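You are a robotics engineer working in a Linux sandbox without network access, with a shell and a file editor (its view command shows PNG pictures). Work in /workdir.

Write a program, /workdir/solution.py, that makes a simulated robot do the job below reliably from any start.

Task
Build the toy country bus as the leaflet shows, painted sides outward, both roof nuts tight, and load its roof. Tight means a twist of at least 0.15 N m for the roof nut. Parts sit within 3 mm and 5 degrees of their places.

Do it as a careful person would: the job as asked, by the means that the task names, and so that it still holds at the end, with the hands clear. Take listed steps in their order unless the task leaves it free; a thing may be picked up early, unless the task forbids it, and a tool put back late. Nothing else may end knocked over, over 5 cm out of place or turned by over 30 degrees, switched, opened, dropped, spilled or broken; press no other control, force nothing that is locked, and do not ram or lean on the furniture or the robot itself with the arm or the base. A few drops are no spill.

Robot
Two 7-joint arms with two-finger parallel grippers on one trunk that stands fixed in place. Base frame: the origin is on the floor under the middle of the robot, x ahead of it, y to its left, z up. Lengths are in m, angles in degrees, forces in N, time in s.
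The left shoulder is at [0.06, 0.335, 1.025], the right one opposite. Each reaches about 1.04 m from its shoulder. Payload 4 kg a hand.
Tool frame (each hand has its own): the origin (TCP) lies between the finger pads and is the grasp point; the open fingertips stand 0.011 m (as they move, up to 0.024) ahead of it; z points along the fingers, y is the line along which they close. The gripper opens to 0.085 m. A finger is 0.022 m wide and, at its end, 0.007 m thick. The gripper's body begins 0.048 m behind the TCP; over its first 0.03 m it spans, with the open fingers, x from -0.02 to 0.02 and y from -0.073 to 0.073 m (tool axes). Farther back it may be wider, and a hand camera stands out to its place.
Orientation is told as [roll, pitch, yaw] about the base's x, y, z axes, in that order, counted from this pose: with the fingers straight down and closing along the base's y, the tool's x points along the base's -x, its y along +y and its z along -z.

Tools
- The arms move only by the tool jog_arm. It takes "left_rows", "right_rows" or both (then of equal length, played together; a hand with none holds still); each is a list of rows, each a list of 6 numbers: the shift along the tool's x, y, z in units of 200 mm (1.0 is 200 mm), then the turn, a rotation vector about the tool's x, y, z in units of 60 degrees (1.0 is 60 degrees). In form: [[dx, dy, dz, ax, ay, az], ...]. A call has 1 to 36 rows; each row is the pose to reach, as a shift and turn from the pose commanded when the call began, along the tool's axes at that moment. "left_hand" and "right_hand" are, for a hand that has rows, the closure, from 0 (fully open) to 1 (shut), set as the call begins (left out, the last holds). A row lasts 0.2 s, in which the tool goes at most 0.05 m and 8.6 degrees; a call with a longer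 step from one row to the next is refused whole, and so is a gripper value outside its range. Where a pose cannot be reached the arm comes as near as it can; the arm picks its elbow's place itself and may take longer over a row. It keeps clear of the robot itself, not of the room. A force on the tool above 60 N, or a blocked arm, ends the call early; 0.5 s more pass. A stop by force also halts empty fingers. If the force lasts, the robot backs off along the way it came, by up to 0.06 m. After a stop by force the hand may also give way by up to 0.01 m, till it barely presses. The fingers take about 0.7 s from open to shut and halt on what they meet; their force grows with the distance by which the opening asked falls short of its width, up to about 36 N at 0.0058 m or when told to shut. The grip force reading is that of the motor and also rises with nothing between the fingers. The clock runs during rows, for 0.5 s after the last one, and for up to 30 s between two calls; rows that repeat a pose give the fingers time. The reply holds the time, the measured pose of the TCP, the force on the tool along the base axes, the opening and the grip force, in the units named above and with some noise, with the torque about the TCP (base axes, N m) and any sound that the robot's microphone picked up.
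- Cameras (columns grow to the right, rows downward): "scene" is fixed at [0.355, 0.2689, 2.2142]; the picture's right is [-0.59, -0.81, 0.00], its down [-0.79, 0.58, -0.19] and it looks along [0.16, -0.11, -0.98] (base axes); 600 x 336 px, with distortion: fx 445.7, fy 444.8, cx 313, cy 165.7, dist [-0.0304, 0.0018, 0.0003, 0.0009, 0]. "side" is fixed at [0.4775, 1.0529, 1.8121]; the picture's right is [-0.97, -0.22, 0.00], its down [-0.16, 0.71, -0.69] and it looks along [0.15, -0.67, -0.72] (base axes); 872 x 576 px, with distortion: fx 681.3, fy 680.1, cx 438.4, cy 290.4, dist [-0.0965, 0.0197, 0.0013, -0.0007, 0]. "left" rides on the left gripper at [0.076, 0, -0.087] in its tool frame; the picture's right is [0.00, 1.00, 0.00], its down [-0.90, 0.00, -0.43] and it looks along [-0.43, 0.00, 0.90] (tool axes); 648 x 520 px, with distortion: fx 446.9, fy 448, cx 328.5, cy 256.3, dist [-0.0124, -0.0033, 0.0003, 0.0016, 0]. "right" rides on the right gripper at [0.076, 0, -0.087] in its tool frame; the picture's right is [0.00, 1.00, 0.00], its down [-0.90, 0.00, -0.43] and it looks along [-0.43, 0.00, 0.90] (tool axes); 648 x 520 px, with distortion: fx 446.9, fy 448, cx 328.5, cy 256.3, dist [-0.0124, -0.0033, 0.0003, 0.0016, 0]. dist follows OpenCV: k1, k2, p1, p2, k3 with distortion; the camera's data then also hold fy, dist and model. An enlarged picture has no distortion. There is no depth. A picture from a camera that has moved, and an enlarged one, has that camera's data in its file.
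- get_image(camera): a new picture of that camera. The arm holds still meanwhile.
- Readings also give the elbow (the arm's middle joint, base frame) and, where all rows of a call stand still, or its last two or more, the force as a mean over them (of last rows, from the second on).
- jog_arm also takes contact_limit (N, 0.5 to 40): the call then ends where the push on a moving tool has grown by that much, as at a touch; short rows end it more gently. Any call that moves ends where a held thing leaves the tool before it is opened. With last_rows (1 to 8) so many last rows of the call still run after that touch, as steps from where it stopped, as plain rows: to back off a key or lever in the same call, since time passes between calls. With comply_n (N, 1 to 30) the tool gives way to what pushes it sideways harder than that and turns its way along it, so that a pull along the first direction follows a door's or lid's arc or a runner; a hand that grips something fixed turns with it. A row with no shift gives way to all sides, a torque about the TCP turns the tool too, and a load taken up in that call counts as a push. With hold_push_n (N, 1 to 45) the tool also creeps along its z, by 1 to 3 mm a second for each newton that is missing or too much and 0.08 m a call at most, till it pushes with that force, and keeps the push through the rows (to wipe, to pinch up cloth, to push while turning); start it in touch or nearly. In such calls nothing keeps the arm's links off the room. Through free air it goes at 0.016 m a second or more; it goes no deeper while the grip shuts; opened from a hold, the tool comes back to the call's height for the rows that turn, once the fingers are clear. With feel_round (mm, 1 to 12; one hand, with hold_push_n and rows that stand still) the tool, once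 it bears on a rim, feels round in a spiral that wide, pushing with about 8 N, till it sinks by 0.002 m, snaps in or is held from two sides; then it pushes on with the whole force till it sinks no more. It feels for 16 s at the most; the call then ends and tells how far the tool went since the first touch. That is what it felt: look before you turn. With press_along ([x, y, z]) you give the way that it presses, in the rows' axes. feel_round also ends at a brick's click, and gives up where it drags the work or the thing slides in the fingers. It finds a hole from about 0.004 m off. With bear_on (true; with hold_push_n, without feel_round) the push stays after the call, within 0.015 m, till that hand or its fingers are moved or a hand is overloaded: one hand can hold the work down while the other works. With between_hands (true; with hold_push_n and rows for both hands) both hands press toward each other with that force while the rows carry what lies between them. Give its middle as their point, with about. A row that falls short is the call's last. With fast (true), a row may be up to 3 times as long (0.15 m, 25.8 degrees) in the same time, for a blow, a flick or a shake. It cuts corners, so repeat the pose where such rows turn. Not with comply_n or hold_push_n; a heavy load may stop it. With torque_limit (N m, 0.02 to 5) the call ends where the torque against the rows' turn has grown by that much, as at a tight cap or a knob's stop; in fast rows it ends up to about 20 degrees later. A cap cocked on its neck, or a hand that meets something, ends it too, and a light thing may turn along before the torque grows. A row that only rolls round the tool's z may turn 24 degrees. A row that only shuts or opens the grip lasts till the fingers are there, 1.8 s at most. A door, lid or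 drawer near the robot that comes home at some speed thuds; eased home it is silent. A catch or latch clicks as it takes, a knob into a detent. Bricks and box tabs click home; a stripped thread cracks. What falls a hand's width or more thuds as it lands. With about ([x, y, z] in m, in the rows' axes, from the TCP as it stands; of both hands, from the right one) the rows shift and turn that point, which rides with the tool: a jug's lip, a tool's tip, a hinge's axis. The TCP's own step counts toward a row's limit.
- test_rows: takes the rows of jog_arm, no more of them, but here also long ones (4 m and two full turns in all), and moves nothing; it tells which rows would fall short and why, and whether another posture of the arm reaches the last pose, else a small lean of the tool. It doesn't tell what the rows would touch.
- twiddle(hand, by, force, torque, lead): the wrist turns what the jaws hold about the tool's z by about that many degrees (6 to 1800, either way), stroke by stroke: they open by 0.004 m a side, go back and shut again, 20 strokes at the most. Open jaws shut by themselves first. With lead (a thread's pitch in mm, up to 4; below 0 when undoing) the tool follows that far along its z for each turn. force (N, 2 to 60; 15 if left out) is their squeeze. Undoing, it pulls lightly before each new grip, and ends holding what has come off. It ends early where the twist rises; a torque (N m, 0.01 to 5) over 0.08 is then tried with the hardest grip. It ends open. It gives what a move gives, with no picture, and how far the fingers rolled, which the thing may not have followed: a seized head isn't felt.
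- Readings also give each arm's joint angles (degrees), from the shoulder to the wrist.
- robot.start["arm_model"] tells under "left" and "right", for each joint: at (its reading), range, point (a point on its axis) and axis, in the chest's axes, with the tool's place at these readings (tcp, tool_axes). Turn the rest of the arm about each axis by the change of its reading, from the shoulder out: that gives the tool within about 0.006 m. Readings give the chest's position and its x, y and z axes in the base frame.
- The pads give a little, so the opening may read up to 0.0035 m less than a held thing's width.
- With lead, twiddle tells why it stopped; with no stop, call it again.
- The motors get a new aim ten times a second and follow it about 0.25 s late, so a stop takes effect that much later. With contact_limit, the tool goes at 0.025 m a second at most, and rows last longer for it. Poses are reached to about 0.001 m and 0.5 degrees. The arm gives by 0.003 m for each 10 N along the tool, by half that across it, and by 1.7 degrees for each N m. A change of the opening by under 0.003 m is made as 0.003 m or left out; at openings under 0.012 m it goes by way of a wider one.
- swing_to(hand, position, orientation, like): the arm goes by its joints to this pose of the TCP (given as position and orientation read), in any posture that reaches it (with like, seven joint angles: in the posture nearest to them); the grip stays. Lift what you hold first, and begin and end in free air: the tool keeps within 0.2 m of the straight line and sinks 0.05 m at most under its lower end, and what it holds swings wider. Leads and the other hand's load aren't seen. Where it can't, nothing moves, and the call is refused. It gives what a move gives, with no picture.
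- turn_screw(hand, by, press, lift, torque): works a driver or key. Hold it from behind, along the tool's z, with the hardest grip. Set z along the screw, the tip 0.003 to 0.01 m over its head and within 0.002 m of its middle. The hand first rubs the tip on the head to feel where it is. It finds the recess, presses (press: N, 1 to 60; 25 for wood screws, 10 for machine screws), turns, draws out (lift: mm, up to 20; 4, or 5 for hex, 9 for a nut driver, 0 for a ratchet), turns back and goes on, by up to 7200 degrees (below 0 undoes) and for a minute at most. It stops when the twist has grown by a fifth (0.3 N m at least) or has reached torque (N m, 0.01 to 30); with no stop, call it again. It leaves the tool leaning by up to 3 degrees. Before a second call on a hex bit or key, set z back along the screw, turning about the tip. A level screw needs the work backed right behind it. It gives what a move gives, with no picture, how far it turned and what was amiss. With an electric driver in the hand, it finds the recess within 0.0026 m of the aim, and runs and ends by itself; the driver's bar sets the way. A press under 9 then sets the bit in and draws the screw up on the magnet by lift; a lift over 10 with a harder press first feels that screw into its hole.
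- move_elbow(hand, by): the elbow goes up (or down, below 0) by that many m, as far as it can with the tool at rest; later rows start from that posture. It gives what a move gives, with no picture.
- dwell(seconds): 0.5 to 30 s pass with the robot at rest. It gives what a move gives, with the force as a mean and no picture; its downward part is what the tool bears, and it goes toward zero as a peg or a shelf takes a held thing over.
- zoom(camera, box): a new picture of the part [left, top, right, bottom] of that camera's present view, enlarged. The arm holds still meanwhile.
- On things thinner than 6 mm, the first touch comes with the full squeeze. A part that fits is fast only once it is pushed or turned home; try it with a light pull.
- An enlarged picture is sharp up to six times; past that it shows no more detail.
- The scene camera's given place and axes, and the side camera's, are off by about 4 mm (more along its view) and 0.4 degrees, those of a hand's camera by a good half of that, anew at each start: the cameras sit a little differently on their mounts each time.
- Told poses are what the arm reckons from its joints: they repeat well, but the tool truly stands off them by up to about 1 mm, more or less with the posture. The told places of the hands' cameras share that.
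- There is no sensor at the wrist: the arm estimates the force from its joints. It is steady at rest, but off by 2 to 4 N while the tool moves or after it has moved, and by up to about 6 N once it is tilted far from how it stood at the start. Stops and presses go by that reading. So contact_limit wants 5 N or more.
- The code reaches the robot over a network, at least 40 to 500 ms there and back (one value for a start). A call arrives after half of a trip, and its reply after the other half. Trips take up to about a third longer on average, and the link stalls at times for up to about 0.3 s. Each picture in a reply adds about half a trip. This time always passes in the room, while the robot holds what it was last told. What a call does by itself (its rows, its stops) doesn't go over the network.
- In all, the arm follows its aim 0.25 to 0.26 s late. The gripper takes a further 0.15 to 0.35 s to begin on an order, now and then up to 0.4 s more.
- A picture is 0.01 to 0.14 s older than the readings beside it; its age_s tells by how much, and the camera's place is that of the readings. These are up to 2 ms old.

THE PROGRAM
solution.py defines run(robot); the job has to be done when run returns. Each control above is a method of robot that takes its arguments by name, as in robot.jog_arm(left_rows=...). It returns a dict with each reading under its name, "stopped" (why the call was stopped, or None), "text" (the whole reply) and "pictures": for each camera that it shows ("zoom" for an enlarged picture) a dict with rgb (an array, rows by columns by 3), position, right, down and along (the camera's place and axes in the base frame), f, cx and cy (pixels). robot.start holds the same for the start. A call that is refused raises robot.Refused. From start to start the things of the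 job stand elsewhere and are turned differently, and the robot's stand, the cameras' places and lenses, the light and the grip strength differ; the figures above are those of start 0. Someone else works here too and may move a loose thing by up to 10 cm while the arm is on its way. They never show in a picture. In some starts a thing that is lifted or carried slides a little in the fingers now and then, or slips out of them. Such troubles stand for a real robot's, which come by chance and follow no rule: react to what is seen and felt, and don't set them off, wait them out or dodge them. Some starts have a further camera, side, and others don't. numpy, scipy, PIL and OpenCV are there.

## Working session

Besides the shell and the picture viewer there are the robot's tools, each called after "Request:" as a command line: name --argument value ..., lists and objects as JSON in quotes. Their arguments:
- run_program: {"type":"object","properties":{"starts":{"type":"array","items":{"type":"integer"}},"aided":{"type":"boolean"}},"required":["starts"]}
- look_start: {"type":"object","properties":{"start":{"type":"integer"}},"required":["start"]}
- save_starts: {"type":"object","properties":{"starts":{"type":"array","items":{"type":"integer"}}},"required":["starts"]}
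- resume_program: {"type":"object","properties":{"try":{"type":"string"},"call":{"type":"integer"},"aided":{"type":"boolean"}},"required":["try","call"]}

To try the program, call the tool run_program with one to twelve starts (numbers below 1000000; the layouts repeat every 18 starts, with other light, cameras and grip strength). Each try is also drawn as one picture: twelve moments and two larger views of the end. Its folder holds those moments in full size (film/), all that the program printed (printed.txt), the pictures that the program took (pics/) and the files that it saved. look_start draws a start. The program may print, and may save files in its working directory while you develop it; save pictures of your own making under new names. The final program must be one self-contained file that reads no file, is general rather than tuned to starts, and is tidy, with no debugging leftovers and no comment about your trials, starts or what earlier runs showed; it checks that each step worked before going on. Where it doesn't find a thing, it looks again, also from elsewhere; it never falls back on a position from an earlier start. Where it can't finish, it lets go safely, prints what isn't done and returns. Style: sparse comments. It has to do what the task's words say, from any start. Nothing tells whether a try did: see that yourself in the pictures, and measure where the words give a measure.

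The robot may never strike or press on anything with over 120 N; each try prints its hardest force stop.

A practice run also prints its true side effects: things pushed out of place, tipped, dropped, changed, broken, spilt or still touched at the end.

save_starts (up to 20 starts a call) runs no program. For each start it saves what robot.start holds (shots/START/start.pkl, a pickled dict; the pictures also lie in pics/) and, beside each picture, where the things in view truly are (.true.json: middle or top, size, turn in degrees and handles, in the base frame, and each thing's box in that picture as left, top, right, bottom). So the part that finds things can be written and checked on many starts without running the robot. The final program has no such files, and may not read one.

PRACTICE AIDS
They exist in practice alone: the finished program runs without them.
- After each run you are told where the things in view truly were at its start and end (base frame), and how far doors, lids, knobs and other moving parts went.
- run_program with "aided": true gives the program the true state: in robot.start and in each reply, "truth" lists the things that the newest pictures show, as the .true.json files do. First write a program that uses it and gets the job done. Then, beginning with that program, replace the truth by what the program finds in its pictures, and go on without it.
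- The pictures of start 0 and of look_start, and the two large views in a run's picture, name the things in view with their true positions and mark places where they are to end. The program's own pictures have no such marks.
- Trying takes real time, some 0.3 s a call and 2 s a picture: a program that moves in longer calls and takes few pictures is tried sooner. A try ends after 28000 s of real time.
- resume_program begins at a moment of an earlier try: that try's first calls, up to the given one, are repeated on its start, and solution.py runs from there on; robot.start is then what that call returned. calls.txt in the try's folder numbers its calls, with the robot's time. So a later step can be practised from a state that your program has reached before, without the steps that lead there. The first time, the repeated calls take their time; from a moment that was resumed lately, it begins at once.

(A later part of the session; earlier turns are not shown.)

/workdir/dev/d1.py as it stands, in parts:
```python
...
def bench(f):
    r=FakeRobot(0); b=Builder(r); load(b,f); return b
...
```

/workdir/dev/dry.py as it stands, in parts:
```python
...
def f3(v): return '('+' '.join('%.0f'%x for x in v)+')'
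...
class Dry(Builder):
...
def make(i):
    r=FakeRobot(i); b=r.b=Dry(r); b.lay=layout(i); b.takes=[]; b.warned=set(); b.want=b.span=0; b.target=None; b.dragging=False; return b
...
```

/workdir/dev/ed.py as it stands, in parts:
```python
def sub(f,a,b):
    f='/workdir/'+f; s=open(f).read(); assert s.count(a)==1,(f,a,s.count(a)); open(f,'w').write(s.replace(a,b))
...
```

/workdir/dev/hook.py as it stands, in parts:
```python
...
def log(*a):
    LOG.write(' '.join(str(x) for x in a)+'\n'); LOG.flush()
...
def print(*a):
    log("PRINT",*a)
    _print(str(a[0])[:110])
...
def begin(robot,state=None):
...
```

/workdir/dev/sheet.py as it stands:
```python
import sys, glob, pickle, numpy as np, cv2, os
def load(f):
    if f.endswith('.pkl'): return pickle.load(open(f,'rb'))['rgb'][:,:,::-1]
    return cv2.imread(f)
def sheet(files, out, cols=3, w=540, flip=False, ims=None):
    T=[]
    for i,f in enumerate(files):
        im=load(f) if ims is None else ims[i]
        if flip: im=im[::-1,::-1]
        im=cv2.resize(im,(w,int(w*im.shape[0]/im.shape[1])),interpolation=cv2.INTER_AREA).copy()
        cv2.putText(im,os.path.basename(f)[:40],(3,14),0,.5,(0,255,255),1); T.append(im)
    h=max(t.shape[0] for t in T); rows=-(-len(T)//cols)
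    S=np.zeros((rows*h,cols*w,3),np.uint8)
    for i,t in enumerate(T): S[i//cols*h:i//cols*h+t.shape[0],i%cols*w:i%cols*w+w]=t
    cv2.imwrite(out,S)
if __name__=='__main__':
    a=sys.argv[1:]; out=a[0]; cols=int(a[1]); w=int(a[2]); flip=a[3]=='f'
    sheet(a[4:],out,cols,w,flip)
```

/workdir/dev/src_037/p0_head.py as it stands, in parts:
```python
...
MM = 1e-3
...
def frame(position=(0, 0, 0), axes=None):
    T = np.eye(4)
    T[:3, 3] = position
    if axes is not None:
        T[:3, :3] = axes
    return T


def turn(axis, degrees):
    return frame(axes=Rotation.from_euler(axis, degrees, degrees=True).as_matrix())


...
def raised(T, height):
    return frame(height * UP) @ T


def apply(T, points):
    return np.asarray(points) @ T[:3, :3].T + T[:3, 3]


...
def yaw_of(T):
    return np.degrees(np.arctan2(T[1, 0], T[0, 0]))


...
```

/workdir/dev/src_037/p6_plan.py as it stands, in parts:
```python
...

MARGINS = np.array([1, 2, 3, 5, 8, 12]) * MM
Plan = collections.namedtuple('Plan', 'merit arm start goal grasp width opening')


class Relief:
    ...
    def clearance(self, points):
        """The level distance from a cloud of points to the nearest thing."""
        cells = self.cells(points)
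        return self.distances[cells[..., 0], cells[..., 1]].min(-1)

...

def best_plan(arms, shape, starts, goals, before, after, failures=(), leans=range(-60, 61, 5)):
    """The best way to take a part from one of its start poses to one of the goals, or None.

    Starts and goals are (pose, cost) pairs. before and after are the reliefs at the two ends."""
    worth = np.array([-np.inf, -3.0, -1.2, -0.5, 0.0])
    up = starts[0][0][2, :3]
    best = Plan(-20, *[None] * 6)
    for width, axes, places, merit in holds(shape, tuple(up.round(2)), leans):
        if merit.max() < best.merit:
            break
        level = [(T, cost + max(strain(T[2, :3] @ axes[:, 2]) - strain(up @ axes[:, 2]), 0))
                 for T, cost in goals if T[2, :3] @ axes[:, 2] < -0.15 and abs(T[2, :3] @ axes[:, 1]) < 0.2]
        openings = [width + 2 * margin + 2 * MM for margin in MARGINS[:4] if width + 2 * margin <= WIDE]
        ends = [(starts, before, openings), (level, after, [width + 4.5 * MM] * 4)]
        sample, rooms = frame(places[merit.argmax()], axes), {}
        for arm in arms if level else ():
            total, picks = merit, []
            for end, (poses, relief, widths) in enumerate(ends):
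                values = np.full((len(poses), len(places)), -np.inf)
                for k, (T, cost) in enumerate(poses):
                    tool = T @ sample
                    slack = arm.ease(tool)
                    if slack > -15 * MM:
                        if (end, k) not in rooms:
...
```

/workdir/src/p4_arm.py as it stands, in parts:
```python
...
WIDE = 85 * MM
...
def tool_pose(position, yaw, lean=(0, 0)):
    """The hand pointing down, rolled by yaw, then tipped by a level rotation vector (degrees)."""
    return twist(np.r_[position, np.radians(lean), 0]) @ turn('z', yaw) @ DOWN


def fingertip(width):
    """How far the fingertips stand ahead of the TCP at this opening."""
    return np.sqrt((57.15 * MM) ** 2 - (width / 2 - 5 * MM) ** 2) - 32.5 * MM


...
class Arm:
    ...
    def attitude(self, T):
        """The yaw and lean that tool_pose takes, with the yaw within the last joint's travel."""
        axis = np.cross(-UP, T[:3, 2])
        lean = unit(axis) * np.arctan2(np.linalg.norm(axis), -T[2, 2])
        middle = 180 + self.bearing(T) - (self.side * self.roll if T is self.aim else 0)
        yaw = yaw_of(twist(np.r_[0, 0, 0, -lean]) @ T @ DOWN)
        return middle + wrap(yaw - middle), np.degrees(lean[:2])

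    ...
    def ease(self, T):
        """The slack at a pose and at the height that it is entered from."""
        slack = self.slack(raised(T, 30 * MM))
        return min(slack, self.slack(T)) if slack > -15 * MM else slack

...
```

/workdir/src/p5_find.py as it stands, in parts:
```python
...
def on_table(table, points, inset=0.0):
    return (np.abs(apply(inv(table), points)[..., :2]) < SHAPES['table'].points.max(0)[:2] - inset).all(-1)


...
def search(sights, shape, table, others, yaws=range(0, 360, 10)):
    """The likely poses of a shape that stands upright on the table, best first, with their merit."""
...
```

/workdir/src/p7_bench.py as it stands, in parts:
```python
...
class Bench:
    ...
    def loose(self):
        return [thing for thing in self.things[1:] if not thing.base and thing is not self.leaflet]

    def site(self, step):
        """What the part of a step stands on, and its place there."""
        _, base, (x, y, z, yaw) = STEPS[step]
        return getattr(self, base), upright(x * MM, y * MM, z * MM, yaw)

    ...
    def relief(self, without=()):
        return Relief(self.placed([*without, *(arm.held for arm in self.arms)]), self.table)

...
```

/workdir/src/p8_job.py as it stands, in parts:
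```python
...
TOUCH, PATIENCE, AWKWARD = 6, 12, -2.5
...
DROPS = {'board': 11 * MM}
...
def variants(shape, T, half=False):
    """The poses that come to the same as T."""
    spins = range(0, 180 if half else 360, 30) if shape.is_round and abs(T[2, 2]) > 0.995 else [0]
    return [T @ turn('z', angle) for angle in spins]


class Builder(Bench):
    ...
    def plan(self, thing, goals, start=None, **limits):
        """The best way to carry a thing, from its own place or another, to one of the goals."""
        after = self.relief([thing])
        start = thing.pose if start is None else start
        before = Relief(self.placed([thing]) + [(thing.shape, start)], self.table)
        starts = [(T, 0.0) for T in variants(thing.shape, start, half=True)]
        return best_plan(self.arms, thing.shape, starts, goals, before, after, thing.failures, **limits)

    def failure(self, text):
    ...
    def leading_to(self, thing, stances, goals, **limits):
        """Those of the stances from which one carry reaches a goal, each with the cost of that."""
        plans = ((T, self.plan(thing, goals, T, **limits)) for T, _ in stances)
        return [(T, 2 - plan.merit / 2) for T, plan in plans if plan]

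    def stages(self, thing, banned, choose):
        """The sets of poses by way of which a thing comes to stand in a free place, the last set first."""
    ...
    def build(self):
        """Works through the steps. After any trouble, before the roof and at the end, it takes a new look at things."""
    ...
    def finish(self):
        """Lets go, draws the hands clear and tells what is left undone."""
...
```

```bash
cd /workdir; cat dev/d1.py dev/hook.py dev/e8.py dev/e17.py dev/e16.py dev/build.sh dev/dryall.sh; tail -30 runs/039_start508/log.txt | cut -c1-220; cat runs/039_start508/printed.txt | tail -20
```

```text
from lib import *
exec(open('hook.py').read().split('def dump')[1].join(['def dump','']).split("spy(Builder,'do_step'")[0])
def f3(v): return '('+' '.join('%.1f'%x for x in v)+')'
def bench(f):
    r=FakeRobot(0); b=Builder(r); load(b,f); return b
if __name__=='__main__':
  for n in (391,407):
    b=bench(f'/workdir/runs/024_start206/state_{n}.pkl')
    base,place=b.site(10); goal=base.pose@place; t=b.roof
    print(n,f3(t.pose[:3,3]/MM),t.pose[2,:3],yaw_of(t.pose),f3(goal[:3,3]/MM),goal[2,:3])
    p=b.plan(t,[(goal,0)]); print(p and (p.merit,p.arm.hand,p.grasp.round(3),p.width))
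    up=t.pose[2,:3]
    for w,axes,places,merit in holds(t.shape,tuple(up.round(2)),range(-60,61,5))[:8]: print(round(w/MM,1),axes[:,2].round(2),axes[:,1].round(2),len(places),merit.max().round(2))
def states(run): return sorted(glob.glob(f'/workdir/runs/{run}/state_*.pkl'),key=lambda f:int(f.split('_')[-1][:-4]))
def pics(b,run,lo,hi):
    out=[]
    for f in sorted(glob.glob(f'/workdir/runs/{run}/pics/*.png'),key=lambda f:int(os.path.basename(f).split('_')[0])):
        n,h=os.path.basename(f)[:-4].split('_')[:2]
        if lo<=int(n)<=hi and h in HANDS:
            a=b.arms[HANDS.index(h)]; a.width=0.085; out.append(a.view(loadpic(f)))
    return out


# ---- development hooks
import pickle, time, os, traceback
LOG=None; JOINTS=False
def log(*a):
    LOG.write(' '.join(str(x) for x in a)+'\n'); LOG.flush()
class Counted:
    def __init__(s,r,n=0): s.r=r; s.n=n; s.start=r.start; s.t=0; s.last=r.start
    def __getattr__(s,k):
        f=getattr(s.r,k)
        if not callable(f) or isinstance(f,type): return f
        def g(**kw):
            s.n+=1; rep=f(**kw); s.t=rep.get('t',s.t); s.last=rep
            if rep.get('stopped') or k not in('jog_arm','get_image') or 'sound' in rep['text'] or 'reach' in rep['text']:
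                log(f'   #{s.n} {k} |',' / '.join(l for l in rep['text'].split('\n') if not l.startswith(('left_','right_','chest','t:','left joints allow','right joints allow')))[:260].replace('the force on the tool changed by as much as was asked; the commanded pose now lies on the row\'s line, as far along as the tool got','TOUCH'),[np.round(rep[h+'_ft_force'],1).tolist() for h in HANDS if h+'_rows' in kw or kw.get('hand')==h])
            for h in HANDS:
                if k!='get_image' and (h+'_rows' in kw or kw.get('hand')==h) and (JOINTS or rep[h+'_joint angles'][5]<30 or rep[h+'_elbow'][2]<1.15):
                    log(f'     #{s.n} J {h}',np.round(rep[h+'_joint angles']).astype(int).tolist(),'elbow',np.round(rep[h+'_elbow'],2).tolist(),np.round(rep[h+'_position'],2).tolist(),np.round(rep[h+'_orientation']).astype(int).tolist())
            return rep
        return g
def f3(v): return '('+' '.join('%.1f'%x for x in v)+')'
def delta(A,B):
    return f3((B-A)[:3,3]/MM)+f3(np.degrees(Rotation.from_matrix(B[:3,:3]@A[:3,:3].T).as_rotvec()))
def overlay(view, items, others=()):
    im=view.rgb[:,:,::-1].copy()
    for shape,T in items:
        p,a,w=shape.outline(apply(inv(T),view.eye)); P=apply(T,p); P=P[view.sees(P,others)]
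        for u,v in view.project(P): cv2.circle(im,(int(u*16),int(v*16)),14,(255,0,255),-1,cv2.LINE_AA,4)
    return im
def spy(cls,name,before=None,after=None):
    f=getattr(cls,name)
    def g(s,*a,**k):
        if before: before(s,*a,**k)
        r=f(s,*a,**k)
        if after: after(s,r,*a,**k)
        return r
    setattr(cls,name,g)
def _refit(s,r,shape,T,views,near,far,without,axes=None,latest=None):
    n=s.robot.n; kind=without[0].kind; m=frame(shape.middle)
    log(f'   #{n} fit {kind}{" held" if axes is not None else ""} q{r[1]:.2f}',delta(T@m,r[0]@m),f'e{r[2]:.0f}')
    os.makedirs('fits',exist_ok=True); cv2.imwrite(f'fits/{n:04d}_{kind.replace(" ","")}.jpg',overlay(views[-1],[(shape,r[0])],s.placed(without)))
spy(Bench,'refit',after=_refit)
def _take(s,thing,p):
    a=p.arm; st=p.start@p.grasp; g=p.goal@p.grasp
    log(f' #{s.robot.n} t{s.robot.t:.0f} take {thing.kind} m{p.merit:.1f} {a.hand} w{p.width/MM:.0f} o{p.opening/MM:.0f} at {f3(p.grasp[:3,3]/MM)} yaw {a.attitude(st)[0]:.0f}>{a.attitude(g)[0]:.0f} lean {f3(a.attitude(st)[1])} ease {a.ease(st)/MM:.0f} {a.ease(g)/MM:.0f} from {f3(p.start[:2,3]/MM)} to {f3(p.goal[:2,3]/MM)}'+('' if min(p.start[2,2],p.goal[2,2])>0.99 else f' up {f2(p.start[2,:3])}>{f2(p.goal[2,:3])} lean2 {f3(a.attitude(g)[1])}'))
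spy(Builder,'take',_take,lambda s,r,t,p:log(f'   #{s.robot.n} gripped {p.arm.width/MM:.1f}',delta(inv(p.grasp),p.arm.grip)))
_misfit=Shape.misfit
def _mf(*a):
    r=_misfit(*a); import sys; n=sys._getframe(1).f_code.co_name
    if n!='sits' or r[1]<0.02: log('     misfit',n,f3(np.array(r)/MM))
    return r
Shape.misfit=_mf
def f2(v): return '('+' '.join('%.2f'%x for x in v)+')'
spy(Bench,'refind',lambda s,t,v:log(f' #{s.robot.n} REFIND {t.kind}'),lambda s,r,t,v:log('  refound',f3(t.middle/MM),f2(t.pose[2,:3]),round(yaw_of(t.pose))))
spy(Bench,'review',lambda s,t:dump(s,'review '+t.kind))
_sf=search_freely
def search_freely(sights,shape,places,level,others,last):
    R=_sf(sights,shape,places,level,others,last); m,T=R[0]; log(f'  free m{m:.2f}',f3(apply(T,shape.middle)/MM),f2(T[2,:3]),round(yaw_of(T)),'next',[f'{x:.2f}'+f3(apply(U,shape.middle)/MM) for x,U in R[1:3]])
    os.makedirs('fits',exist_ok=True); ims=[overlay(s.view,[(shape,T)],others) for s in sights[:4]]
    if len(ims)==4: cv2.imwrite(f'fits/{BENCH[0].robot.n:04d}_free.jpg',cv2.resize(np.vstack([np.hstack(ims[:2]),np.hstack(ims[2:])]),(648,520),interpolation=cv2.INTER_AREA))
    return R
BENCH=[]
_search=search
def search(sights,shape,*a):
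    r=_search(sights,shape,*a); log('  search',next((k for k,v in SHAPES.items() if v is shape),'?'),' '.join(f'{m:.2f}{f3(T[:2,3]/MM)}{yaw_of(T):.0f}' for m,T in r[:3])); return r
_ms=mark_score
def mark_score(sights,shape,T):
    r=_ms(sights,shape,T); log('  mark',shape.mark,round(r,2)); return r
_print=print
def print(*a):
    log("PRINT",*a)
    _print(str(a[0])[:110])
def dump(s,tag):
    idx={id(t):k for k,t in enumerate(s.things)}
    pickle.dump(dict(n=s.robot.n,table=s.table,things=[(t.pose,idx.get(id(t.base))) for t in s.things],steps=[t.step for t in s.things],focus=idx[id(s.focus)],active=s.arms.index(s.active) if s.active else None,
        arms=[(a.aim,a.mount,a.bias,a.readings,idx.get(id(a.held)),a.grip,a.span) for a in s.arms]),open(f'state_{s.robot.n}.pkl','wb'))
    log(f'== #{s.robot.n} t{s.robot.t:.0f} cpu{time.process_time():.0f} {tag}')
def load(s,f):
    d=pickle.load(open(f,'rb')); s.robot.n=d['n']; s.table=d['table']; s.active=None if d['active'] is None else s.arms[d['active']]
    for t,(p,b) in zip(s.things,d['things']): t.pose=p; t.base=None if b is None else s.things[b]
    if 'steps' in d:
        s.focus=s.things[d['focus']]
        for t,k in zip(s.things,d['steps']): t.step=k
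    else:
        for t in s.things:
            if t.base: t.step=next(k for k in range(len(STEPS)) if STEPS[k][0]==t.kind and s.sits(t,k))
    s.survey=lambda:None
    for a,(aim,mo,bi,re,h,gr,sp) in zip(s.arms,d['arms']): a.first_grip=gr; a.aim,a.mount,a.bias,a.readings,a.grip,a.span=aim,mo,bi,re,gr,sp; a.held=None if h is None else s.things[h]
spy(Builder,'do_step',lambda s,k:dump(s,STEPS[k][0]))
def begin(robot,state=None):
    global LOG
    LOG=open('log.txt','w')
    if state:
        st=pickle.load(open('/workdir/shots/0/start.pkl','rb'))
        for k in ('arm_model','chest position'): robot.start.setdefault(k,st[k])
    b=Builder(Counted(robot)); BENCH[:]=[b]
    if state: load(b,state)
    return b
def _held(s,arm,view,tag='held'):
    os.makedirs('held',exist_ok=True)
    pickle.dump(dict(png=cv2.imencode('.png',view.rgb)[1],K=view.K,pose=view.pose,tool=view.tool,width=arm.width,span=arm.span,kind=arm.held.kind,first=arm.first_grip,grip=arm.grip,table=s.table,
        others=[(t.kind,t.pose) for t in s.things if t is not arm.held and t.pose is not None]),open(f'held/{s.robot.n:04d}_{tag}.pkl','wb'))
spy(Bench,'confirm_held',_held)
if os.path.exists('/workdir/dev/REF'): spy(Builder,'take',after=lambda s,r,t,p:t.base or _held(s,p.arm,p.arm.view(p.arm.picture()),'ref'))
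_hs=hole_shade
def hole_shade(*a):
    r=_hs(*a); log('  hole shade',round(r,2)); return r
spy(Builder,'shove',lambda s,t:log(f' #{s.robot.n} SHOVE {t.kind}',f3(t.middle/MM)),lambda s,r,t:log(f' #{s.robot.n} shoved',[f3(a.tool[:3,3]/MM) for a in s.arms]))
def _hm(s,r,t,views):
    mem=s.family(t); sh=s.assembly(mem); T,q,e=fit(sh,t.pose,views,spread(1,1),s.placed(mem)); log(f'  has_moved {t.kind} {"fitted" if t.base else "loose"} q{q:.2f} e{e:.0f} off{sh.offset(T,t.pose)/MM:.1f} {r}')
spy(Bench,'has_moved',after=_hm)
def run(robot):
    b=begin(robot)
    try: b.build()
    except (Trouble,SystemExit) as e: print('END '+repr(e))
    except Exception: log(traceback.format_exc()); print('CRASH')
    b.finish()

def run(robot):
    b=begin(robot,'/workdir/runs/037_start421/state_833.pkl')
    todo=[(-0.028,0.045,0.02),(0.03,0.085,0.035)]
    hover=Builder.hover
    def drop(s,arm,goal,height):
        hover(s,arm,goal,height)
        if arm.held.kind=='churn' and todo:
            d=np.array(todo.pop(0))*(abs(1),1,1); d[0]=0.02
            s.move(arm,frame(d)@arm.tool)
            log('DROP churn',f3(apply(arm.tool@arm.grip,arm.held.shape.middle)/MM))
            arm.follow([frame((0,0.01,0))@arm.aim,frame((0,0.02,0))@arm.aim],arm.span+8*MM)
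            raise Trouble('injected drop')
    Builder.hover=drop
    try: b.build()
    except (Trouble,SystemExit) as e: print('END '+repr(e))
    except Exception: log(traceback.format_exc()); print('CRASH')
    b.finish()

RATE=0.28
def run(robot):
    b=begin(robot); left=robot.start['left_position']
    rng=np.random.default_rng(int(abs(left[0]*1e4+left[1]*1e5+robot.start['pictures']['scene']['rgb'].sum())))
    todo={}
    def armed(s,r,t,p):
        todo.clear()
        if not t.base and rng.random()<(0.12 if t.kind in ('tailboard','windscreen') else RATE) and len(t.__dict__.setdefault('drops',[]))<1: todo.update(leg=int(rng.random()<0.45),share=rng.uniform(0.05,0.95),thing=t)
    spy(Builder,'take',after=armed)
    move=Bench.move
    def dropping(s,arm,goal,opening=None,**o):
        if arm.held and todo.get('thing') is arm.held:
            d=(goal-arm.tool)[:3,3]; leg=int(np.hypot(*d[:2])>0.02)
            if leg>=todo['leg'] and np.linalg.norm(d)>0.02:
                poses=[arm.within(T) for T in arm.line(arm.aim,goal@inv(arm.bias))]
                k=max(1,int(todo['share']*len(poses))); t=todo.pop('thing'); t.drops.append(1)
                if arm.follow(poses[:k]) is None:
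                    log(f'DROP {t.kind} leg{leg} at',f3(apply(arm.tool@arm.grip,t.shape.middle)/MM),'bus',f3(s.chassis.pose[:3,3]/MM))
                    arm.follow((poses[k:]+[poses[-1]])[:2],min(WIDE,arm.span+6*MM))
                raise Trouble(f'injected drop of the {t.kind}')
        return move(s,arm,goal,opening,**o)
    Bench.move=dropping
    global print
    pr=print; lost=[0]
    def print(*a):
        pr(*a); lost[0]=(lost[0]+1)*('was not found' in a[0])
        if lost[0]>=3: lost[0]=0; raise SystemExit
    try: b.build()
    except (Trouble,SystemExit) as e: print('END '+repr(e))
    except Exception: log(traceback.format_exc()); print('CRASH')
    b.finish()
#!/bin/bash
# usage: build.sh [extra files]  -> solution.py
cd /workdir; cat src/p[0-9]*.py "$@" > solution.py; python3 -m py_compile solution.py && wc -l solution.py
export OMP_NUM_THREADS=1 OPENBLAS_NUM_THREADS=1; cd /workdir/dev
(python3 dry.py $1 0 1 2 3 4 5 6 7 8 > /tmp/a.txt 2>&1 & python3 dry.py $1 9 10 11 12 13 14 15 16 17 > /tmp/b.txt 2>&1; wait); cat /tmp/a.txt /tmp/b.txt | cut -c1-150 | uniq > /tmp/all.txt
 #583 REFIND roof
  search roof 2.21(902.0 406.1)-103 2.21(902.0 406.2)-103 1.93(902.1 406.9)77
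  free m2.48 (902.1 406.4 751.3) (0.00 -0.00 1.00) -103 next []
  free m2.48 (901.8 406.6 751.3) (-0.00 -0.00 1.00) -103 next []
   #592 fit chassis q0.00 (0.0 0.0 0.0)(0.0 0.0 0.0) e0
  refound (901.8 406.6 751.3) (-0.00 -0.00 1.00) -103
  has_moved crest loose q0.00 e0 off0.0 False
  has_moved ladder loose q0.00 e0 off0.0 False
  has_moved sack loose q0.00 e0 off0.0 False
  has_moved oranges loose q0.00 e0 off0.0 False
  has_moved suitcase loose q0.00 e0 off0.0 False
  has_moved nut loose q0.00 e0 off0.0 False
  has_moved nut loose q0.00 e0 off0.0 False
  has_moved wheel loose q0.00 e0 off0.0 False
  has_moved churn loose q0.00 e0 off0.0 False
  has_moved tailboard fitted q0.00 e0 off0.0 False
  has_moved windscreen fitted q0.00 e0 off0.0 False
  has_moved bonnet fitted q0.00 e0 off0.0 False
  has_moved green seat fitted q0.00 e0 off0.0 False
  has_moved orange seat fitted q0.00 e0 off0.0 False
  has_moved purple seat fitted q0.00 e0 off0.0 False
  has_moved teal seat fitted q0.00 e0 off0.0 False
  has_moved board fitted q0.00 e0 off0.0 False
  has_moved board fitted q0.00 e0 off0.0 False
  has_moved grille fitted q0.00 e0 off0.0 False
== #592 t1448 cpu607 roof
 #592 SHOVE roof (901.8 406.6 751.3)
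 #592 shoved ['(835.0 349.7 925.1)', '(420.3 -550.2 1029.0)']
PRINT Trouble: the hand had no room to grasp the roof.
PRINT Not done. Still to be fitted: roof, nut, nut, ladder, crest, wheel, churn, suitcase, oranges, sack.
Trouble: the roof is not where it was.
Trouble: the hand had no room to grasp the roof.
Trouble: the hand had no room to grasp the roof.
Trouble: the hand had no room to grasp the roof.
Trouble: the hand had no room to grasp the roof.
Trouble: the hand had no room to grasp the roof.
Trouble: the hand had no room to grasp the roof.
Trouble: the hand had no room to grasp the roof.
Trouble: the hand had no room to grasp the roof.
Trouble: the hand had no room to grasp the roof.
Trouble: the hand had no room to grasp the roof.
Trouble: the hand had no room to grasp the roof.
Not done. Still to be fitted: roof, nut, nut, ladder, crest, wheel, churn, suitcase, oranges, sack.
```

```bash
cd /workdir/dev; cat dry.py; cat lib.py; ls /workdir/runs | tail -80 | tr '\n' ' '; nproc; free -g
```

```text
# dry run with perfect sight: python3 dry.py [-v] layouts...
from lib import *
V='-v' in sys.argv
def f3(v): return '('+' '.join('%.0f'%x for x in v)+')'
def layout(i):
    tr=truth_of(i); extra=[]
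    fs=glob.glob(f'/workdir/runs/*_start{i}/state_*.pkl')
    if os.path.exists(f'/workdir/dev/found{i}.pkl'): src=pk(f'/workdir/dev/found{i}.pkl')
    elif fs: src=list(zip(SEARCH_ORDER,[p for p,_ in pk(min(fs,key=lambda f:int(f.split('_')[-1][:-4])))['things']]))
    else: src=[x for x in pk('/workdir/dev/found1.pkl') if x[0]=='leaflet']
    return tr+[(n,T) for n,T in src if n not in NAMES.values()]
class Dry(Builder):
    def survey(s):
        for n,T in s.lay:
            t=next(t for t in s.things if t.kind==n and t.pose is None); t.pose=T
            if n in ALIKE_BOTH_WAYS and T[:3,0]@s.chassis.pose[:3,0]<0: t.pose=T@turn('z',180)
        for a in s.arms: a.aim=a.pose=tool_pose((0.42, 0.55 * a.side, 1.03), 180, (0, -15))
    def confirm(s,*a): return True
    def confirm_held(s,arm,v): arm.held.pose=arm.tool@arm.grip; return True
    def refit(s,shape,T,*a): return T,1,100
    def review(s,*a): pass
    def orient(s,*a): pass
    def loose(s): return [t for t in Builder.loose(s) if t.pose is not None]
    def steps_left(s): return [k for k in Builder.steps_left(s) if any(t.kind==STEPS[k][0] for t in s.loose())]
    def take(s,thing,p,*a,**k):
        arm=p.arm; st=p.start@p.grasp; g=p.goal@p.grasp; s.want=s.span=p.width; s.target=thing
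        line=f'{thing.kind} m{p.merit:.1f} {arm.hand} w{p.width/MM:.0f} o{p.opening/MM:.0f} at {f3(p.grasp[:3,3]/MM)} yaw {arm.attitude(st)[0]:.0f}>{arm.attitude(g)[0]:.0f} lean {f3(arm.attitude(st)[1])} ease {arm.ease(st)/MM:.0f} {arm.ease(g)/MM:.0f} {f3(p.start[:2,3]/MM)}>{f3(p.goal[:2,3]/MM)}'
        s.takes.append(thing.kind)
        if V or (__name__=="__main__" and ((p.merit<1 and thing.kind!="board") or p.merit<-1)): print('  ',line)
        Builder.take(s,thing,p,*a,**k)
    def slide_home(s,arm,goal,floor):
        arm.glide(raised(goal@inv(arm.grip),DROPS['board']),contact_limit=1); arm.grip=inv(arm.tool)@goal; return True
    def screw_down(s,arm,base,place):
        s.travel(arm,base.pose@place@inv(arm.grip)); s.let_go(arm)
def follow(a,poses,opening=None,**o):
    b=a.robot.b; a.roll=0
    if opening is not None: a.width=max(opening,b.want if opening==0 and b.want else 0); b.want=0 if opening==0 else b.want
    stop=None
    for T in poses:
        if a.slack(T)<-6*MM: b.warn(f'reach {round(a.slack(T)/MM,-1):.0f}')
        pts=apply(T,np.vstack(hand_cloud(round(a.width/MM))))
        if 'contact_limit' in o:
            if a.held:
                P=apply(T@a.grip,a.held.shape.points); lv=b.floor(a)
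                if P[:,2].min()<lv: T=raised(T,lv-P[:,2].min()); stop='touch'
        else:
            if a.held and a.aim is not T: pts=np.vstack([pts,apply(raised(T@a.grip,MM),a.held.shape.cloud)])
            for t in b.things:
                if t.pose is None or t is a.held or (t is b.target and a.width<=b.span+MM) or (b.dragging and t in b.family(b.chassis)): continue
                q=apply(inv(t.pose),pts); q=q[np.linalg.norm(q-t.shape.middle,axis=1)<t.shape.radius]
                if len(q) and t.shape.holds(q).any(): (b.takes[-1],t.kind[-4:]) in (('board','seat'),('nut','reen'),('nut','oard')) or b.warn(f'touches {t.kind} in {sys._getframe(2).f_code.co_name}<{sys._getframe(3).f_code.co_name}<{sys._getframe(4).f_code.co_name} at {f3(q[t.shape.holds(q)][0]/MM)}' if V else f'touches {t.kind}')
        a.aim=a.pose=T
        if stop: break
    if a.held: b.span=a.span
    return stop
def floor(s,a):
    p=(a.tool@a.grip)[:3,3]; q=apply(inv(s.chassis.pose),p)
    if abs(q[0])>0.17 or abs(q[1])>0.055: return 0.74
    return 0.79+(0.088 if a.held is s.roof else 0.0965 if (a.held.kind,'roof') in [x[:2] for x in STEPS] else DROPS.get(a.held.kind,0)*0.95)
Dry.floor=floor
def warn(s,w):
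    w=(s.takes[-1] if s.takes else '')+': '+w
    if w not in s.warned: s.warned.add(w); print('   !',w)
Dry.warn=warn
_drag=Dry.drag
def drag(s,*a):
    s.dragging=True; _drag(s,*a); s.dragging=False
Dry.drag=drag
Arm.follow=follow; Arm.look=lambda a:None; Arm.picture=lambda a:None; Arm.view=lambda a,p:None
def make(i):
    r=FakeRobot(i); b=r.b=Dry(r); b.lay=layout(i); b.takes=[]; b.warned=set(); b.want=b.span=0; b.target=None; b.dragging=False; return b
for i in [int(a) for a in sys.argv[1:] if a!='-v' and __name__=='__main__']:
    b=make(i); t0=time.time(); print('layout',i,len(b.lay))
    try: b.build()
    except Trouble as e: print('  FAILED',e)
    print('   takes',len(b.takes),'%.0fs'%(time.time()-t0),[k for k,c in collections.Counter(b.takes).items() if c>1])
import glob, pickle, json, os, sys, time
for _f in sorted(glob.glob('/workdir/src/p[0-9]*.py')):
    exec(compile(open(_f).read(), _f, 'exec'))
sys.path.insert(0,'/workdir/dev')
from sheet import sheet
def pk(f): return pickle.load(open(f,'rb'))
def loadpic(f):
    d=json.load(open(f[:-4]+'.json')); d={k:(np.array(v) if isinstance(v,list) else v) for k,v in d.items()}
    d['rgb']=cv2.imread(f)[:,:,::-1].copy(); return d
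def overlay(view, items, scale=1.0, crop=None, others=()):
    im=cv2.resize(view.rgb[:,:,::-1],None,fx=scale,fy=scale,interpolation=cv2.INTER_CUBIC).copy(); allp=[]
    for shape,T in items:
        p,a,w=shape.outline(apply(inv(T),view.eye)); P=apply(T,p); P=P[view.sees(P,[o for o in others if o[1] is not T])]
        if len(P)==0: continue
        uv=(view.project(P)+0.5)*scale-0.5; allp.append(uv)
        for u,v in uv: cv2.circle(im,(int(u*16),int(v*16)),16,(255,0,255),-1,cv2.LINE_AA,4)
    if crop and allp:
        uv=np.vstack(allp); c=(uv.min(0)+uv.max(0))/2; h=max(uv.max(0)-uv.min(0))/2+crop
        M=np.array([[1,0,h-c[0]],[0,1,h-c[1]]]); im=cv2.warpAffine(im,M,(int(2*h),int(2*h)))
    return im
def tool(s,h): return frame(s[h+'_position'],Rotation.from_euler('xyz',s[h+'_orientation'],degrees=True).as_matrix()@np.diag([-1,1,-1]))
NAMES={'bus chassis':'chassis','radiator grille':'grille','bus bonnet':'bonnet','windscreen frame':'windscreen','bus tailboard':'tailboard','green bus seat':'green seat','orange bus seat':'orange seat','purple bus seat':'purple seat','teal bus seat':'teal seat','bus side board':'board','bus roof':'roof','roof crest':'crest','bus ladder':'ladder','toy coffee sack':'sack','toy orange load':'oranges'}
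def truth_of(i):
    out=[]
    for t in json.load(open(f'/workdir/shots/{i%18}/pics/000_scene.true.json'))['things']:
        n=NAMES[t['name']]; sh=SHAPES[n]; T=upright(*t['centre'][:2],0.74,t['yaw'])@frame((-sh.middle[0],-sh.middle[1],-sh.points[:,2].min())); out.append((n,T))
    return out
class FakeRobot:
    def __init__(s,i): s.start=pk(f'/workdir/shots/{i}/start.pkl')
TABLE0=frame((0.87,0.08,0.74))
def survey_views(i,run='011',with_start=False):
    r=FakeRobot(i); arms={h:Arm(r,h) for h in HANDS}; rec=pk(f'/workdir/runs/{run}_start{i}/survey.pkl'); views=[]
    for h,a in arms.items():
        pics=[p for hh,p,_ in rec if hh==h]+([r.start['pictures'][h]] if with_start else []); a.calibrate(pics); views+=[a.view(p) for p in pics]
    return views,arms,View(rec[-1][1])
013_start0 013_start13 013_start2 013_start7 014_start0 014_start31 014_start4 014_start8 015_start4 016_start4 017_start41 017_start45 017_start47 017_start48 018_start41 018_start47 019_start1 019_start2 020_start104 020_start113 020_start117 020_start119 020_start120 020_start124 021_start126 021_start127 021_start130 021_start133 021_start136 021_start139 022_start3 022_start6 023_start136 024_start200 024_start201 024_start204 024_start206 024_start213 024_start215 025_start309 026_start318 026_start319 026_start320 026_start321 026_start322 026_start323 027_start321 028_start324 028_start325 028_start326 028_start327 028_start328 028_start329 029_start328 030_start328 031_start328 032_start328 033_start328 034_start330 034_start331 034_start332 034_start333 034_start334 034_start335 035_start402 035_start405 035_start408 035_start411 036_start402 037_start414 037_start416 037_start418 037_start421 038_start421 039_start504 039_start505 039_start506 039_start507 039_start508 039_start509 2
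               total        used        free      shared  buff/cache   available
Mem:               3           0           3           0           0           3
Swap:              0           0           0
```

```bash
cd /workdir/runs; for d in 020* 021* 024* 026* 028* 034* 039*; do [ -d $d ] && python3 - "$d" <<'E'
import sys,re
L=open(sys.argv[1]+'/log.txt').read().split('\n')
for i,l in enumerate(L):
    if 'is not where it was' in l:
        tk=[x for x in L[:i] if ' take ' in x][-1]; rf=[x for x in L[i:] if 'refound' in x][:1]
        print(sys.argv[1],l[15:50],re.search(r'from (\(.*?\))',tk).group(1),rf)
E
done 2>/dev/null
```

```text
020_start104 the sack is not where it was. (713.9 -158.5) ['  refound (630.9 -127.2 755.2) (-0.00 -0.00 1.00) -99']
020_start113 the sack is not where it was. (602.4 -267.1) ['  refound (603.9 -272.2 755.2) (0.00 0.00 1.00) -99']
020_start124 the board is not where it was. (628.2 65.8) ['  refound (607.6 112.6 751.0) (-0.00 0.00 1.00) -88']
021_start127 the sack is not where it was. (701.1 -170.2) ['  refound (630.0 -113.3 755.2) (-0.00 -0.00 1.00) -77']
021_start139 the orange seat is not where it was (612.9 -211.3) ['  refound (568.9 -215.0 764.7) (-0.00 0.00 1.00) -110']
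024_start201 the nut is not where it was. (775.9 -385.2) ['  refound (828.0 -391.0 745.9) (-0.00 0.00 1.00) -45']
024_start206 the orange seat is not where it was (604.1 -224.4) ['  refound (659.4 -212.7 764.7) (-0.00 -0.00 1.00) -79']
024_start213 the purple seat is not where it was (582.6 -172.9) ['  refound (598.8 -233.0 764.7) (-0.00 0.00 1.00) -107']
026_start322 the bonnet is not where it was. (602.1 250.4) ['  refound (600.3 247.7 760.2) (-0.00 -0.00 1.00) -103']
026_start322 the board is not where it was. (628.4 65.7) ['  refound (607.2 140.8 750.9) (-0.00 0.00 1.00) -90']
028_start324 the purple seat is not where it was (615.1 -154.4) ['  refound (588.4 -216.9 764.7) (-0.00 -0.00 1.00) -116']
028_start325 the nut is not where it was. (854.4 -288.6) ['  refound (766.5 -262.3 745.9) (0.00 -0.00 1.00) -92']
028_start328 the board is not where it was. (616.0 429.6) ['  refound (615.2 442.0 746.0) (0.00 -1.00 0.00) 88']
034_start333 the suitcase is not where it was. (707.6 -338.0) ['  refound (671.3 -407.3 757.1) (-0.00 0.00 1.00) -100']
039_start506 the green seat is not where it was. (618.7 -77.3) ['  refound (616.4 4.6 764.7) (0.00 0.00 1.00) -125']
039_start508 the roof is not where it was. (810.2 429.2) ['  refound (901.6 406.1 751.3) (0.00 -0.00 1.00) -103']
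039_start509 the green seat is not where it was. (577.4 -97.7) ['  refound (661.1 -77.7 764.7) (0.00 0.00 1.00) -92']
```

```bash
cd /workdir/dev; cat > far.py <<'E'
# displaced parts: is there a plan?  python3 far.py layouts...
from dry import *
rng=np.random.default_rng(1)
res=collections.Counter()
def trial(b,thing,step):
    base,place=b.site(step); goal=base.pose@place; T0=thing.pose
    limits=dict(leans=(0,)) if thing.kind=='nut' else {}
    goals=[(raised(T,DROPS.get(thing.kind,0)),0) for T in variants(thing.shape,goal)]
    rel=b.relief([thing]); n=0
    for k in range(40):
        a=rng.uniform(-70,70); d=rng.uniform(0.07,0.1)
        T=frame(turn('z',a)[:3,0]*d)@T0@turn('z',rng.uniform(-30,30)); P=apply(T,thing.shape.cloud)
        if rel.clearance(P)<8*MM or not on_table(b.table,P,5*MM).all(): continue
        far=min(np.linalg.norm((apply(T,thing.shape.middle)-x.shoulder)[:2]) for x in b.arms)
        if far<0.69: continue
        thing.pose=T; n+=1; t0=time.time()
        p=b.plan(thing,goals,**limits); how='direct'
        if not p or p.merit<AWKWARD:
            how='staged' if b.stages(thing,(),lambda st:b.leading_to(thing,st,goals,**limits)) else 'NONE'
        res[thing.kind,how]+=1
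        print(f'  {thing.kind} {f3(T[:2,3]/MM)} yaw {yaw_of(T):.0f} far {far/MM:.0f} {how} {p.merit if p else 0:.1f} {time.time()-t0:.0f}s',flush=True)
        thing.pose=T0
        if n>=2: break
inst=Dry.install
def install(s,thing,step): trial(s,thing,step); inst(s,thing,step)
Dry.install=install
for i in map(int,sys.argv[1:]):
    b=make(i); print('layout',i,len(b.lay))
    try: b.build()
    except Trouble as e: print('  FAILED',e)
print(sorted(res.items()))
E
export OMP_NUM_THREADS=1 OPENBLAS_NUM_THREADS=1
(timeout 560 python3 far.py 0 2 4 6 8 > /tmp/a.txt 2>&1 & timeout 560 python3 far.py 1 3 5 7 9 > /tmp/b.txt 2>&1; wait); cat /tmp/a.txt /tmp/b.txt | grep -v direct | cut -c1-400; cat /tmp/a.txt /tmp/b.txt | grep -c direct
```

```text
layout 0 22
  nut (871 -383) yaw 31 far 816 staged 0.0 3s
  nut (848 -448) yaw 20 far 799 staged 0.0 3s
  nut (924 -298) yaw -18 far 868 staged 0.0 2s
  nut (916 -168) yaw -14 far 875 staged 0.0 9s
layout 2 22
  nut (836 -338) yaw 8 far 780 staged 0.0 3s
  nut (798 -433) yaw 19 far 749 staged 0.0 3s
  nut (890 -331) yaw 3 far 834 staged 0.0 3s
  nut (904 -249) yaw -14 far 852 staged 0.0 2s
layout 4 22
  roof (868 358) yaw -77 far 810 NONE 0.0 11s
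  roof (906 407) yaw -114 far 852 staged 0.0 4s
  nut (814 -382) yaw 6 far 757 staged 0.0 3s
  nut (811 -345) yaw -15 far 753 staged 0.0 3s
  nut (957 -282) yaw -14 far 900 staged 0.0 2s
  nut (953 -324) yaw -26 far 894 staged 0.0 2s
layout 6 22
  nut (843 -323) yaw 1 far 786 staged 0.0 2s
  nut (842 -330) yaw 17 far 785 staged 0.0 2s
  nut (924 -260) yaw 35 far 870 staged 0.0 2s
  nut (877 -303) yaw 17 far 820 staged 0.0 3s
layout 8 22
  roof (850 482) yaw -70 far 803 NONE 0.0 15s
  roof (888 453) yaw -107 far 836 staged 0.0 4s
  nut (795 -410) yaw -10 far 742 staged 0.0 3s
  nut (850 -318) yaw -18 far 793 staged 0.0 3s
  nut (799 -217) yaw 17 far 752 staged 0.0 3s
layout 1 22
  roof (855 417) yaw -100 far 801 staged 0.0 4s
  nut (944 -274) yaw 30 far 889 staged 0.0 2s
  nut (921 -339) yaw 18 far 863 staged 0.0 2s
  nut (821 -330) yaw -29 far 764 staged 0.0 3s
  nut (800 -364) yaw -18 far 744 staged 0.0 3s
layout 3 22
  nut (822 -326) yaw 0 far 762 staged 0.0 3s
  nut (845 -391) yaw -21 far 787 staged 0.0 2s
  nut (839 -296) yaw 5 far 781 staged 0.0 3s
  nut (830 -374) yaw -23 far 771 staged 0.0 3s
layout 5 17
layout 7 22
  roof (857 424) yaw -82 far 805 NONE 0.0 6s
  nut (918 -248) yaw 23 far 866 staged 0.0 2s
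  nut (891 -154) yaw -3 far 853 staged 0.0 2s
  nut (853 -308) yaw 19 far 797 staged 0.0 6s
  nut (869 -322) yaw 17 far 812 staged 0.0 5s
  oranges (740 -150) yaw -103 far 708 staged -2.5 7s
layout 9 17
94
```

```bash
cd /workdir/dev; rm -rf src_039; cp -r ../src src_039; python3 - <<'E'
from ed import *
sub('src/p6_plan.py','''def best_plan(arms, shape, starts, goals, before, after, failures=(), leans=range(-60, 61, 5)):
    """The best way to take a part from one of its start poses to one of the goals, or None.

    Starts and goals are (pose, cost) pairs. before and after are the reliefs at the two ends."""
''','''def canted(starts, grasp, width):
    """The poses that a part takes when pads that are tipped against its faces shut on it."""
    pads = grasp @ frame((0, 0, fingertip(width) - 7 * MM))
    return [(T @ pads @ turn('x', angle) @ inv(pads), cost + 6 + abs(angle) / 10) for T, cost in starts for angle in CANTS]


def best_plan(arms, shape, lying, goals, before, after, failures=(), leans=range(-60, 61, 5), cant=False):
    """The best way to take a part from one of the poses that it lies in to one of the goals, or None.

    Both are (pose, cost) pairs. before and after are the reliefs at the two ends."""
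''')
sub('src/p6_plan.py','''    up = starts[0][0][2, :3]
''','''    up, play = lying[0][0][2, :3], (10 if cant else 2) * MM
''')
sub('src/p6_plan.py','''        openings = [width + 2 * margin + 2 * MM for margin in MARGINS[:4] if width + 2 * margin <= WIDE]
        ends = [(starts, before, openings), (level, after, [width + 4.5 * MM] * 4)]
        sample, rooms = frame(places[merit.argmax()], axes), {}
''','''        openings = [width + 2 * margin + play for margin in MARGINS[:4] if width + 2 * margin <= WIDE]
        sample, rooms = frame(places[merit.argmax()], axes), {}
        starts = canted(lying, sample, width) if cant else lying
        ends = [(starts, before, openings), (level, after, [width + 4.5 * MM] * 4)]
''')
sub('src/p6_plan.py','''MARGINS = np.array([1, 2, 3, 5, 8, 12]) * MM
''','''MARGINS = np.array([1, 2, 3, 5, 8, 12]) * MM
CANTS = (-26, -20, -14, -8, 8, 14, 20, 26)
''')
sub('src/p8_job.py','''        """The best way to carry a thing, from its own place or another, to one of the goals."""
''','''        """The best way to carry a thing, from its own place or another, to one of the goals.

        What lies too far off for a square grasp is taken with the pads tipped against it."""
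''')
sub('src/p8_job.py','''        return best_plan(self.arms, thing.shape, starts, goals, before, after, thing.failures, **limits)
''','''        best = functools.partial(best_plan, self.arms, thing.shape, starts, goals, before, after, thing.failures)
        remote = all(arm.ease(tool_pose(apply(start, thing.shape.middle), 180)) < 0 for arm in self.arms)
        return best(**limits) or (best(leans=(0,), cant=True) if remote else None)
''')
E
export OMP_NUM_THREADS=1 OPENBLAS_NUM_THREADS=1
cat > t1.py <<'E'
from d1 import *
b=bench('/workdir/runs/039_start508/state_412.pkl'); t=b.roof
print(f3(t.middle/MM),yaw_of(t.pose),[ (x.kind,f3(x.middle/MM)) for x in b.loose()], f3(b.chassis.middle/MM))
base,place=b.site(10); goals=[(base.pose@place,0)]
def show(p):
    if not p: print(None); return
    a=p.arm; st=p.start@p.grasp
    print(f'm{p.merit:.1f} {a.hand} w{p.width/MM:.0f} o{p.opening/MM:.0f} at {f3(p.grasp[:3,3]/MM)} tcp {f3(st[:3,3]/MM)} yaw {a.attitude(st)[0]:.0f} lean {f3(a.attitude(st)[1])} ease {a.ease(st)/MM:.0f} to {f3(p.goal[:2,3]/MM)} {yaw_of(p.goal):.0f}', 'low',(apply(p.start,t.shape.points)[:,2].min()-b.level)/MM)
t0=time.time(); show(b.plan(t,goals)); print(time.time()-t0)
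st=b.stages(t,(),lambda s:b.leading_to(t,s,goals)); print(time.time()-t0, st and len(st))
if st: show(b.plan(t,st[-1]))
E
python3 t1.py; grep -n "== #4[01]" /workdir/runs/039_start508/log.txt
```

```text
(901.6 406.1 751.3) -103.06036120499053 [('roof', '(901.6 406.1 751.3)'), ('crest', '(598.3 262.0 751.4)'), ('ladder', '(587.3 -355.8 791.6)'), ('sack', '(628.3 -267.0 755.8)'), ('oranges', '(715.4 -207.1 754.0)'), ('suitcase', '(698.9 -310.4 757.1)'), ('nut', '(750.4 -310.7 746.1)'), ('nut', '(877.6 -308.1 745.0)'), ('wheel', '(783.9 -223.8 746.0)'), ('churn', '(790.8 -161.3 759.1)')] (620.9 -24.3 768.8)
m-4.0 left w6 o26 at (-0.3 -52.6 33.5) tcp (844.4 419.3 772.4) yaw 257 lean (-4.5 -19.5) ease 37 to (620.8 -36.0) -90 low -0.18788864651808623
1.2269511222839355
5.567497253417969 1
m-4.2 left w6 o26 at (-0.3 -52.6 33.5) tcp (844.4 419.3 772.4) yaw 257 lean (-4.5 -19.5) ease 37 to (676.6 452.2) 180 low -0.18788864651808623
338:== #412 t680 cpu157 roof
342:== #412 t680 cpu162 review roof
```

```bash
cd /workdir/dev; python3 - <<'E'
from ed import *
sub('src/p8_job.py','''        after = self.relief([thing])
        start = thing.pose if start is None else start
''','''        after = self.relief([thing])
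        remote = start is None and all(arm.ease(tool_pose(thing.middle, 180)) < 0 for arm in self.arms)
        start = thing.pose if start is None else start
''')
sub('src/p8_job.py','''        remote = all(arm.ease(tool_pose(apply(start, thing.shape.middle), 180)) < 0 for arm in self.arms)
''','')
E
cat > e18.py <<'E'

def run(robot):
    b=begin(robot,'/workdir/runs/039_start508/state_412.pkl')
    try: b.build()
    except (Trouble,SystemExit) as e: print('END '+repr(e))
    except Exception: log(traceback.format_exc()); print('CRASH')
    b.finish()
E
./build.sh dev/hook.py dev/e18.py; sed -n 408,414p /workdir/runs/039_start508/calls.txt | cut -c1-200; sed -n 325,345p /workdir/runs/039_start508/log.txt | cut -c1-200
```

```text
2114 solution.py
408 671.9 s jog_arm
409 672.0 s get_image
410 678.1 s jog_arm
411 679.6 s jog_arm
412 679.8 s get_image
413 702.9 s jog_arm
414 703.1 s get_image
  has_moved nut loose q0.00 e0 off0.0 False
  has_moved wheel loose q0.00 e0 off0.0 False
  has_moved churn loose q0.00 e0 off0.0 False
  has_moved tailboard fitted q0.00 e0 off0.0 False
  has_moved windscreen fitted q0.00 e0 off0.0 False
  has_moved bonnet fitted q0.00 e0 off0.0 False
  has_moved green seat fitted q0.00 e0 off0.0 False
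  has_moved orange seat fitted q0.00 e0 off0.0 False
  has_moved purple seat fitted q0.00 e0 off0.0 False
  has_moved teal seat fitted q0.00 e0 off0.0 False
  has_moved board fitted q0.00 e0 off0.0 False
  has_moved board fitted q0.00 e0 off0.0 False
  has_moved grille fitted q0.91 e19 off0.1 False
== #412 t680 cpu157 roof
 #412 SHOVE roof (901.6 406.1 751.3)
 #412 shoved ['(842.6 350.4 928.2)', '(420.3 -550.2 1029.0)']
PRINT Trouble: the hand had no room to grasp the roof.
== #412 t680 cpu162 review roof
   #421 fit chassis q0.00 (0.0 0.0 0.0)(0.0 0.0 0.0) e0
  has_moved chassis loose q0.00 e0 off0.0 False
 #421 REFIND roof
```

Request:
resume_program --try "039_start508" --call 412 --aided true

```text
start 508: the program ran to its end; ended at 1504 s after 296 calls; force stops 0; side effects: none; picture: runs/040_start508/film.png
truly, at the start (base frame, m): bus chassis middle [0.731, 0.081, 0.769], turned -88.0 degrees; radiator grille middle [0.643, 0.557, 0.761], turned -103.0 degrees; bus bonnet middle [0.595, 0.199, 0.76], turned -92.0 degrees; windscreen frame middle [0.594, 0.445, 0.792], turned -107.0 degrees; bus tailboard middle [0.602, 0.391, 0.792], turned -85.0 degrees; green bus seat middle [0.581, -0.082, 0.765], turned -67.0 degrees; orange bus seat middle [0.614, -0.218, 0.765], turned -110.0 degrees; purple bus seat middle [0.582, -0.137, 0.765], turned -89.0 degrees; teal bus seat middle [0.576, -0.296, 0.765], turned -97.0 degrees; bus side board middle [0.575, 0.06, 0.751], turned -90.0 degrees; bus side board middle [0.613, 0.06, 0.751], turned -84.0 degrees; bus roof middle [0.809, 0.429, 0.751], turned -103.0 degrees; roof crest middle [0.599, 0.261, 0.751], turned -93.0 degrees; bus ladder middle [0.587, -0.358, 0.792], turned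 -124.0 degrees; toy coffee sack middle [0.68, -0.135, 0.755], turned -99.0 degrees; toy orange load middle [0.715, -0.209, 0.754], turned -95.0 degrees
truly, at the end (base frame, m): bus chassis middle [0.62, -0.027, 0.769], turned -90.0 degrees; radiator grille middle [0.621, 0.137, 0.811], turned -90.0 degrees; bus bonnet middle [0.621, 0.096, 0.81], turned -92.0 degrees; windscreen frame middle [0.62, 0.056, 0.842], turned -91.0 degrees; bus tailboard middle [0.62, -0.149, 0.842], turned -91.0 degrees; green bus seat middle [0.621, 0.019, 0.815], turned -90.0 degrees; orange bus seat middle [0.621, -0.023, 0.815], turned -90.0 degrees; purple bus seat middle [0.621, -0.064, 0.815], turned -90.0 degrees; teal bus seat middle [0.62, -0.107, 0.815], turned -90.0 degrees; bus side board middle [0.665, -0.045, 0.801], turned 90.0 degrees; bus side board middle [0.575, -0.045, 0.801], turned -90.0 degrees; bus roof middle [0.62, -0.038, 0.889], turned -90.0 degrees; roof crest middle [0.619, 0.084, 0.898], turned -89.0 degrees; bus ladder middle [0.646, -0.182, 0.842], turned -90.0 degrees; toy coffee sack middle [0.598, 0.008, 0.902], turned -89.0 degrees; toy orange load middle [0.642, 0.008, 0.901], turned -89.0 degrees
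The bus is built and loaded.
```

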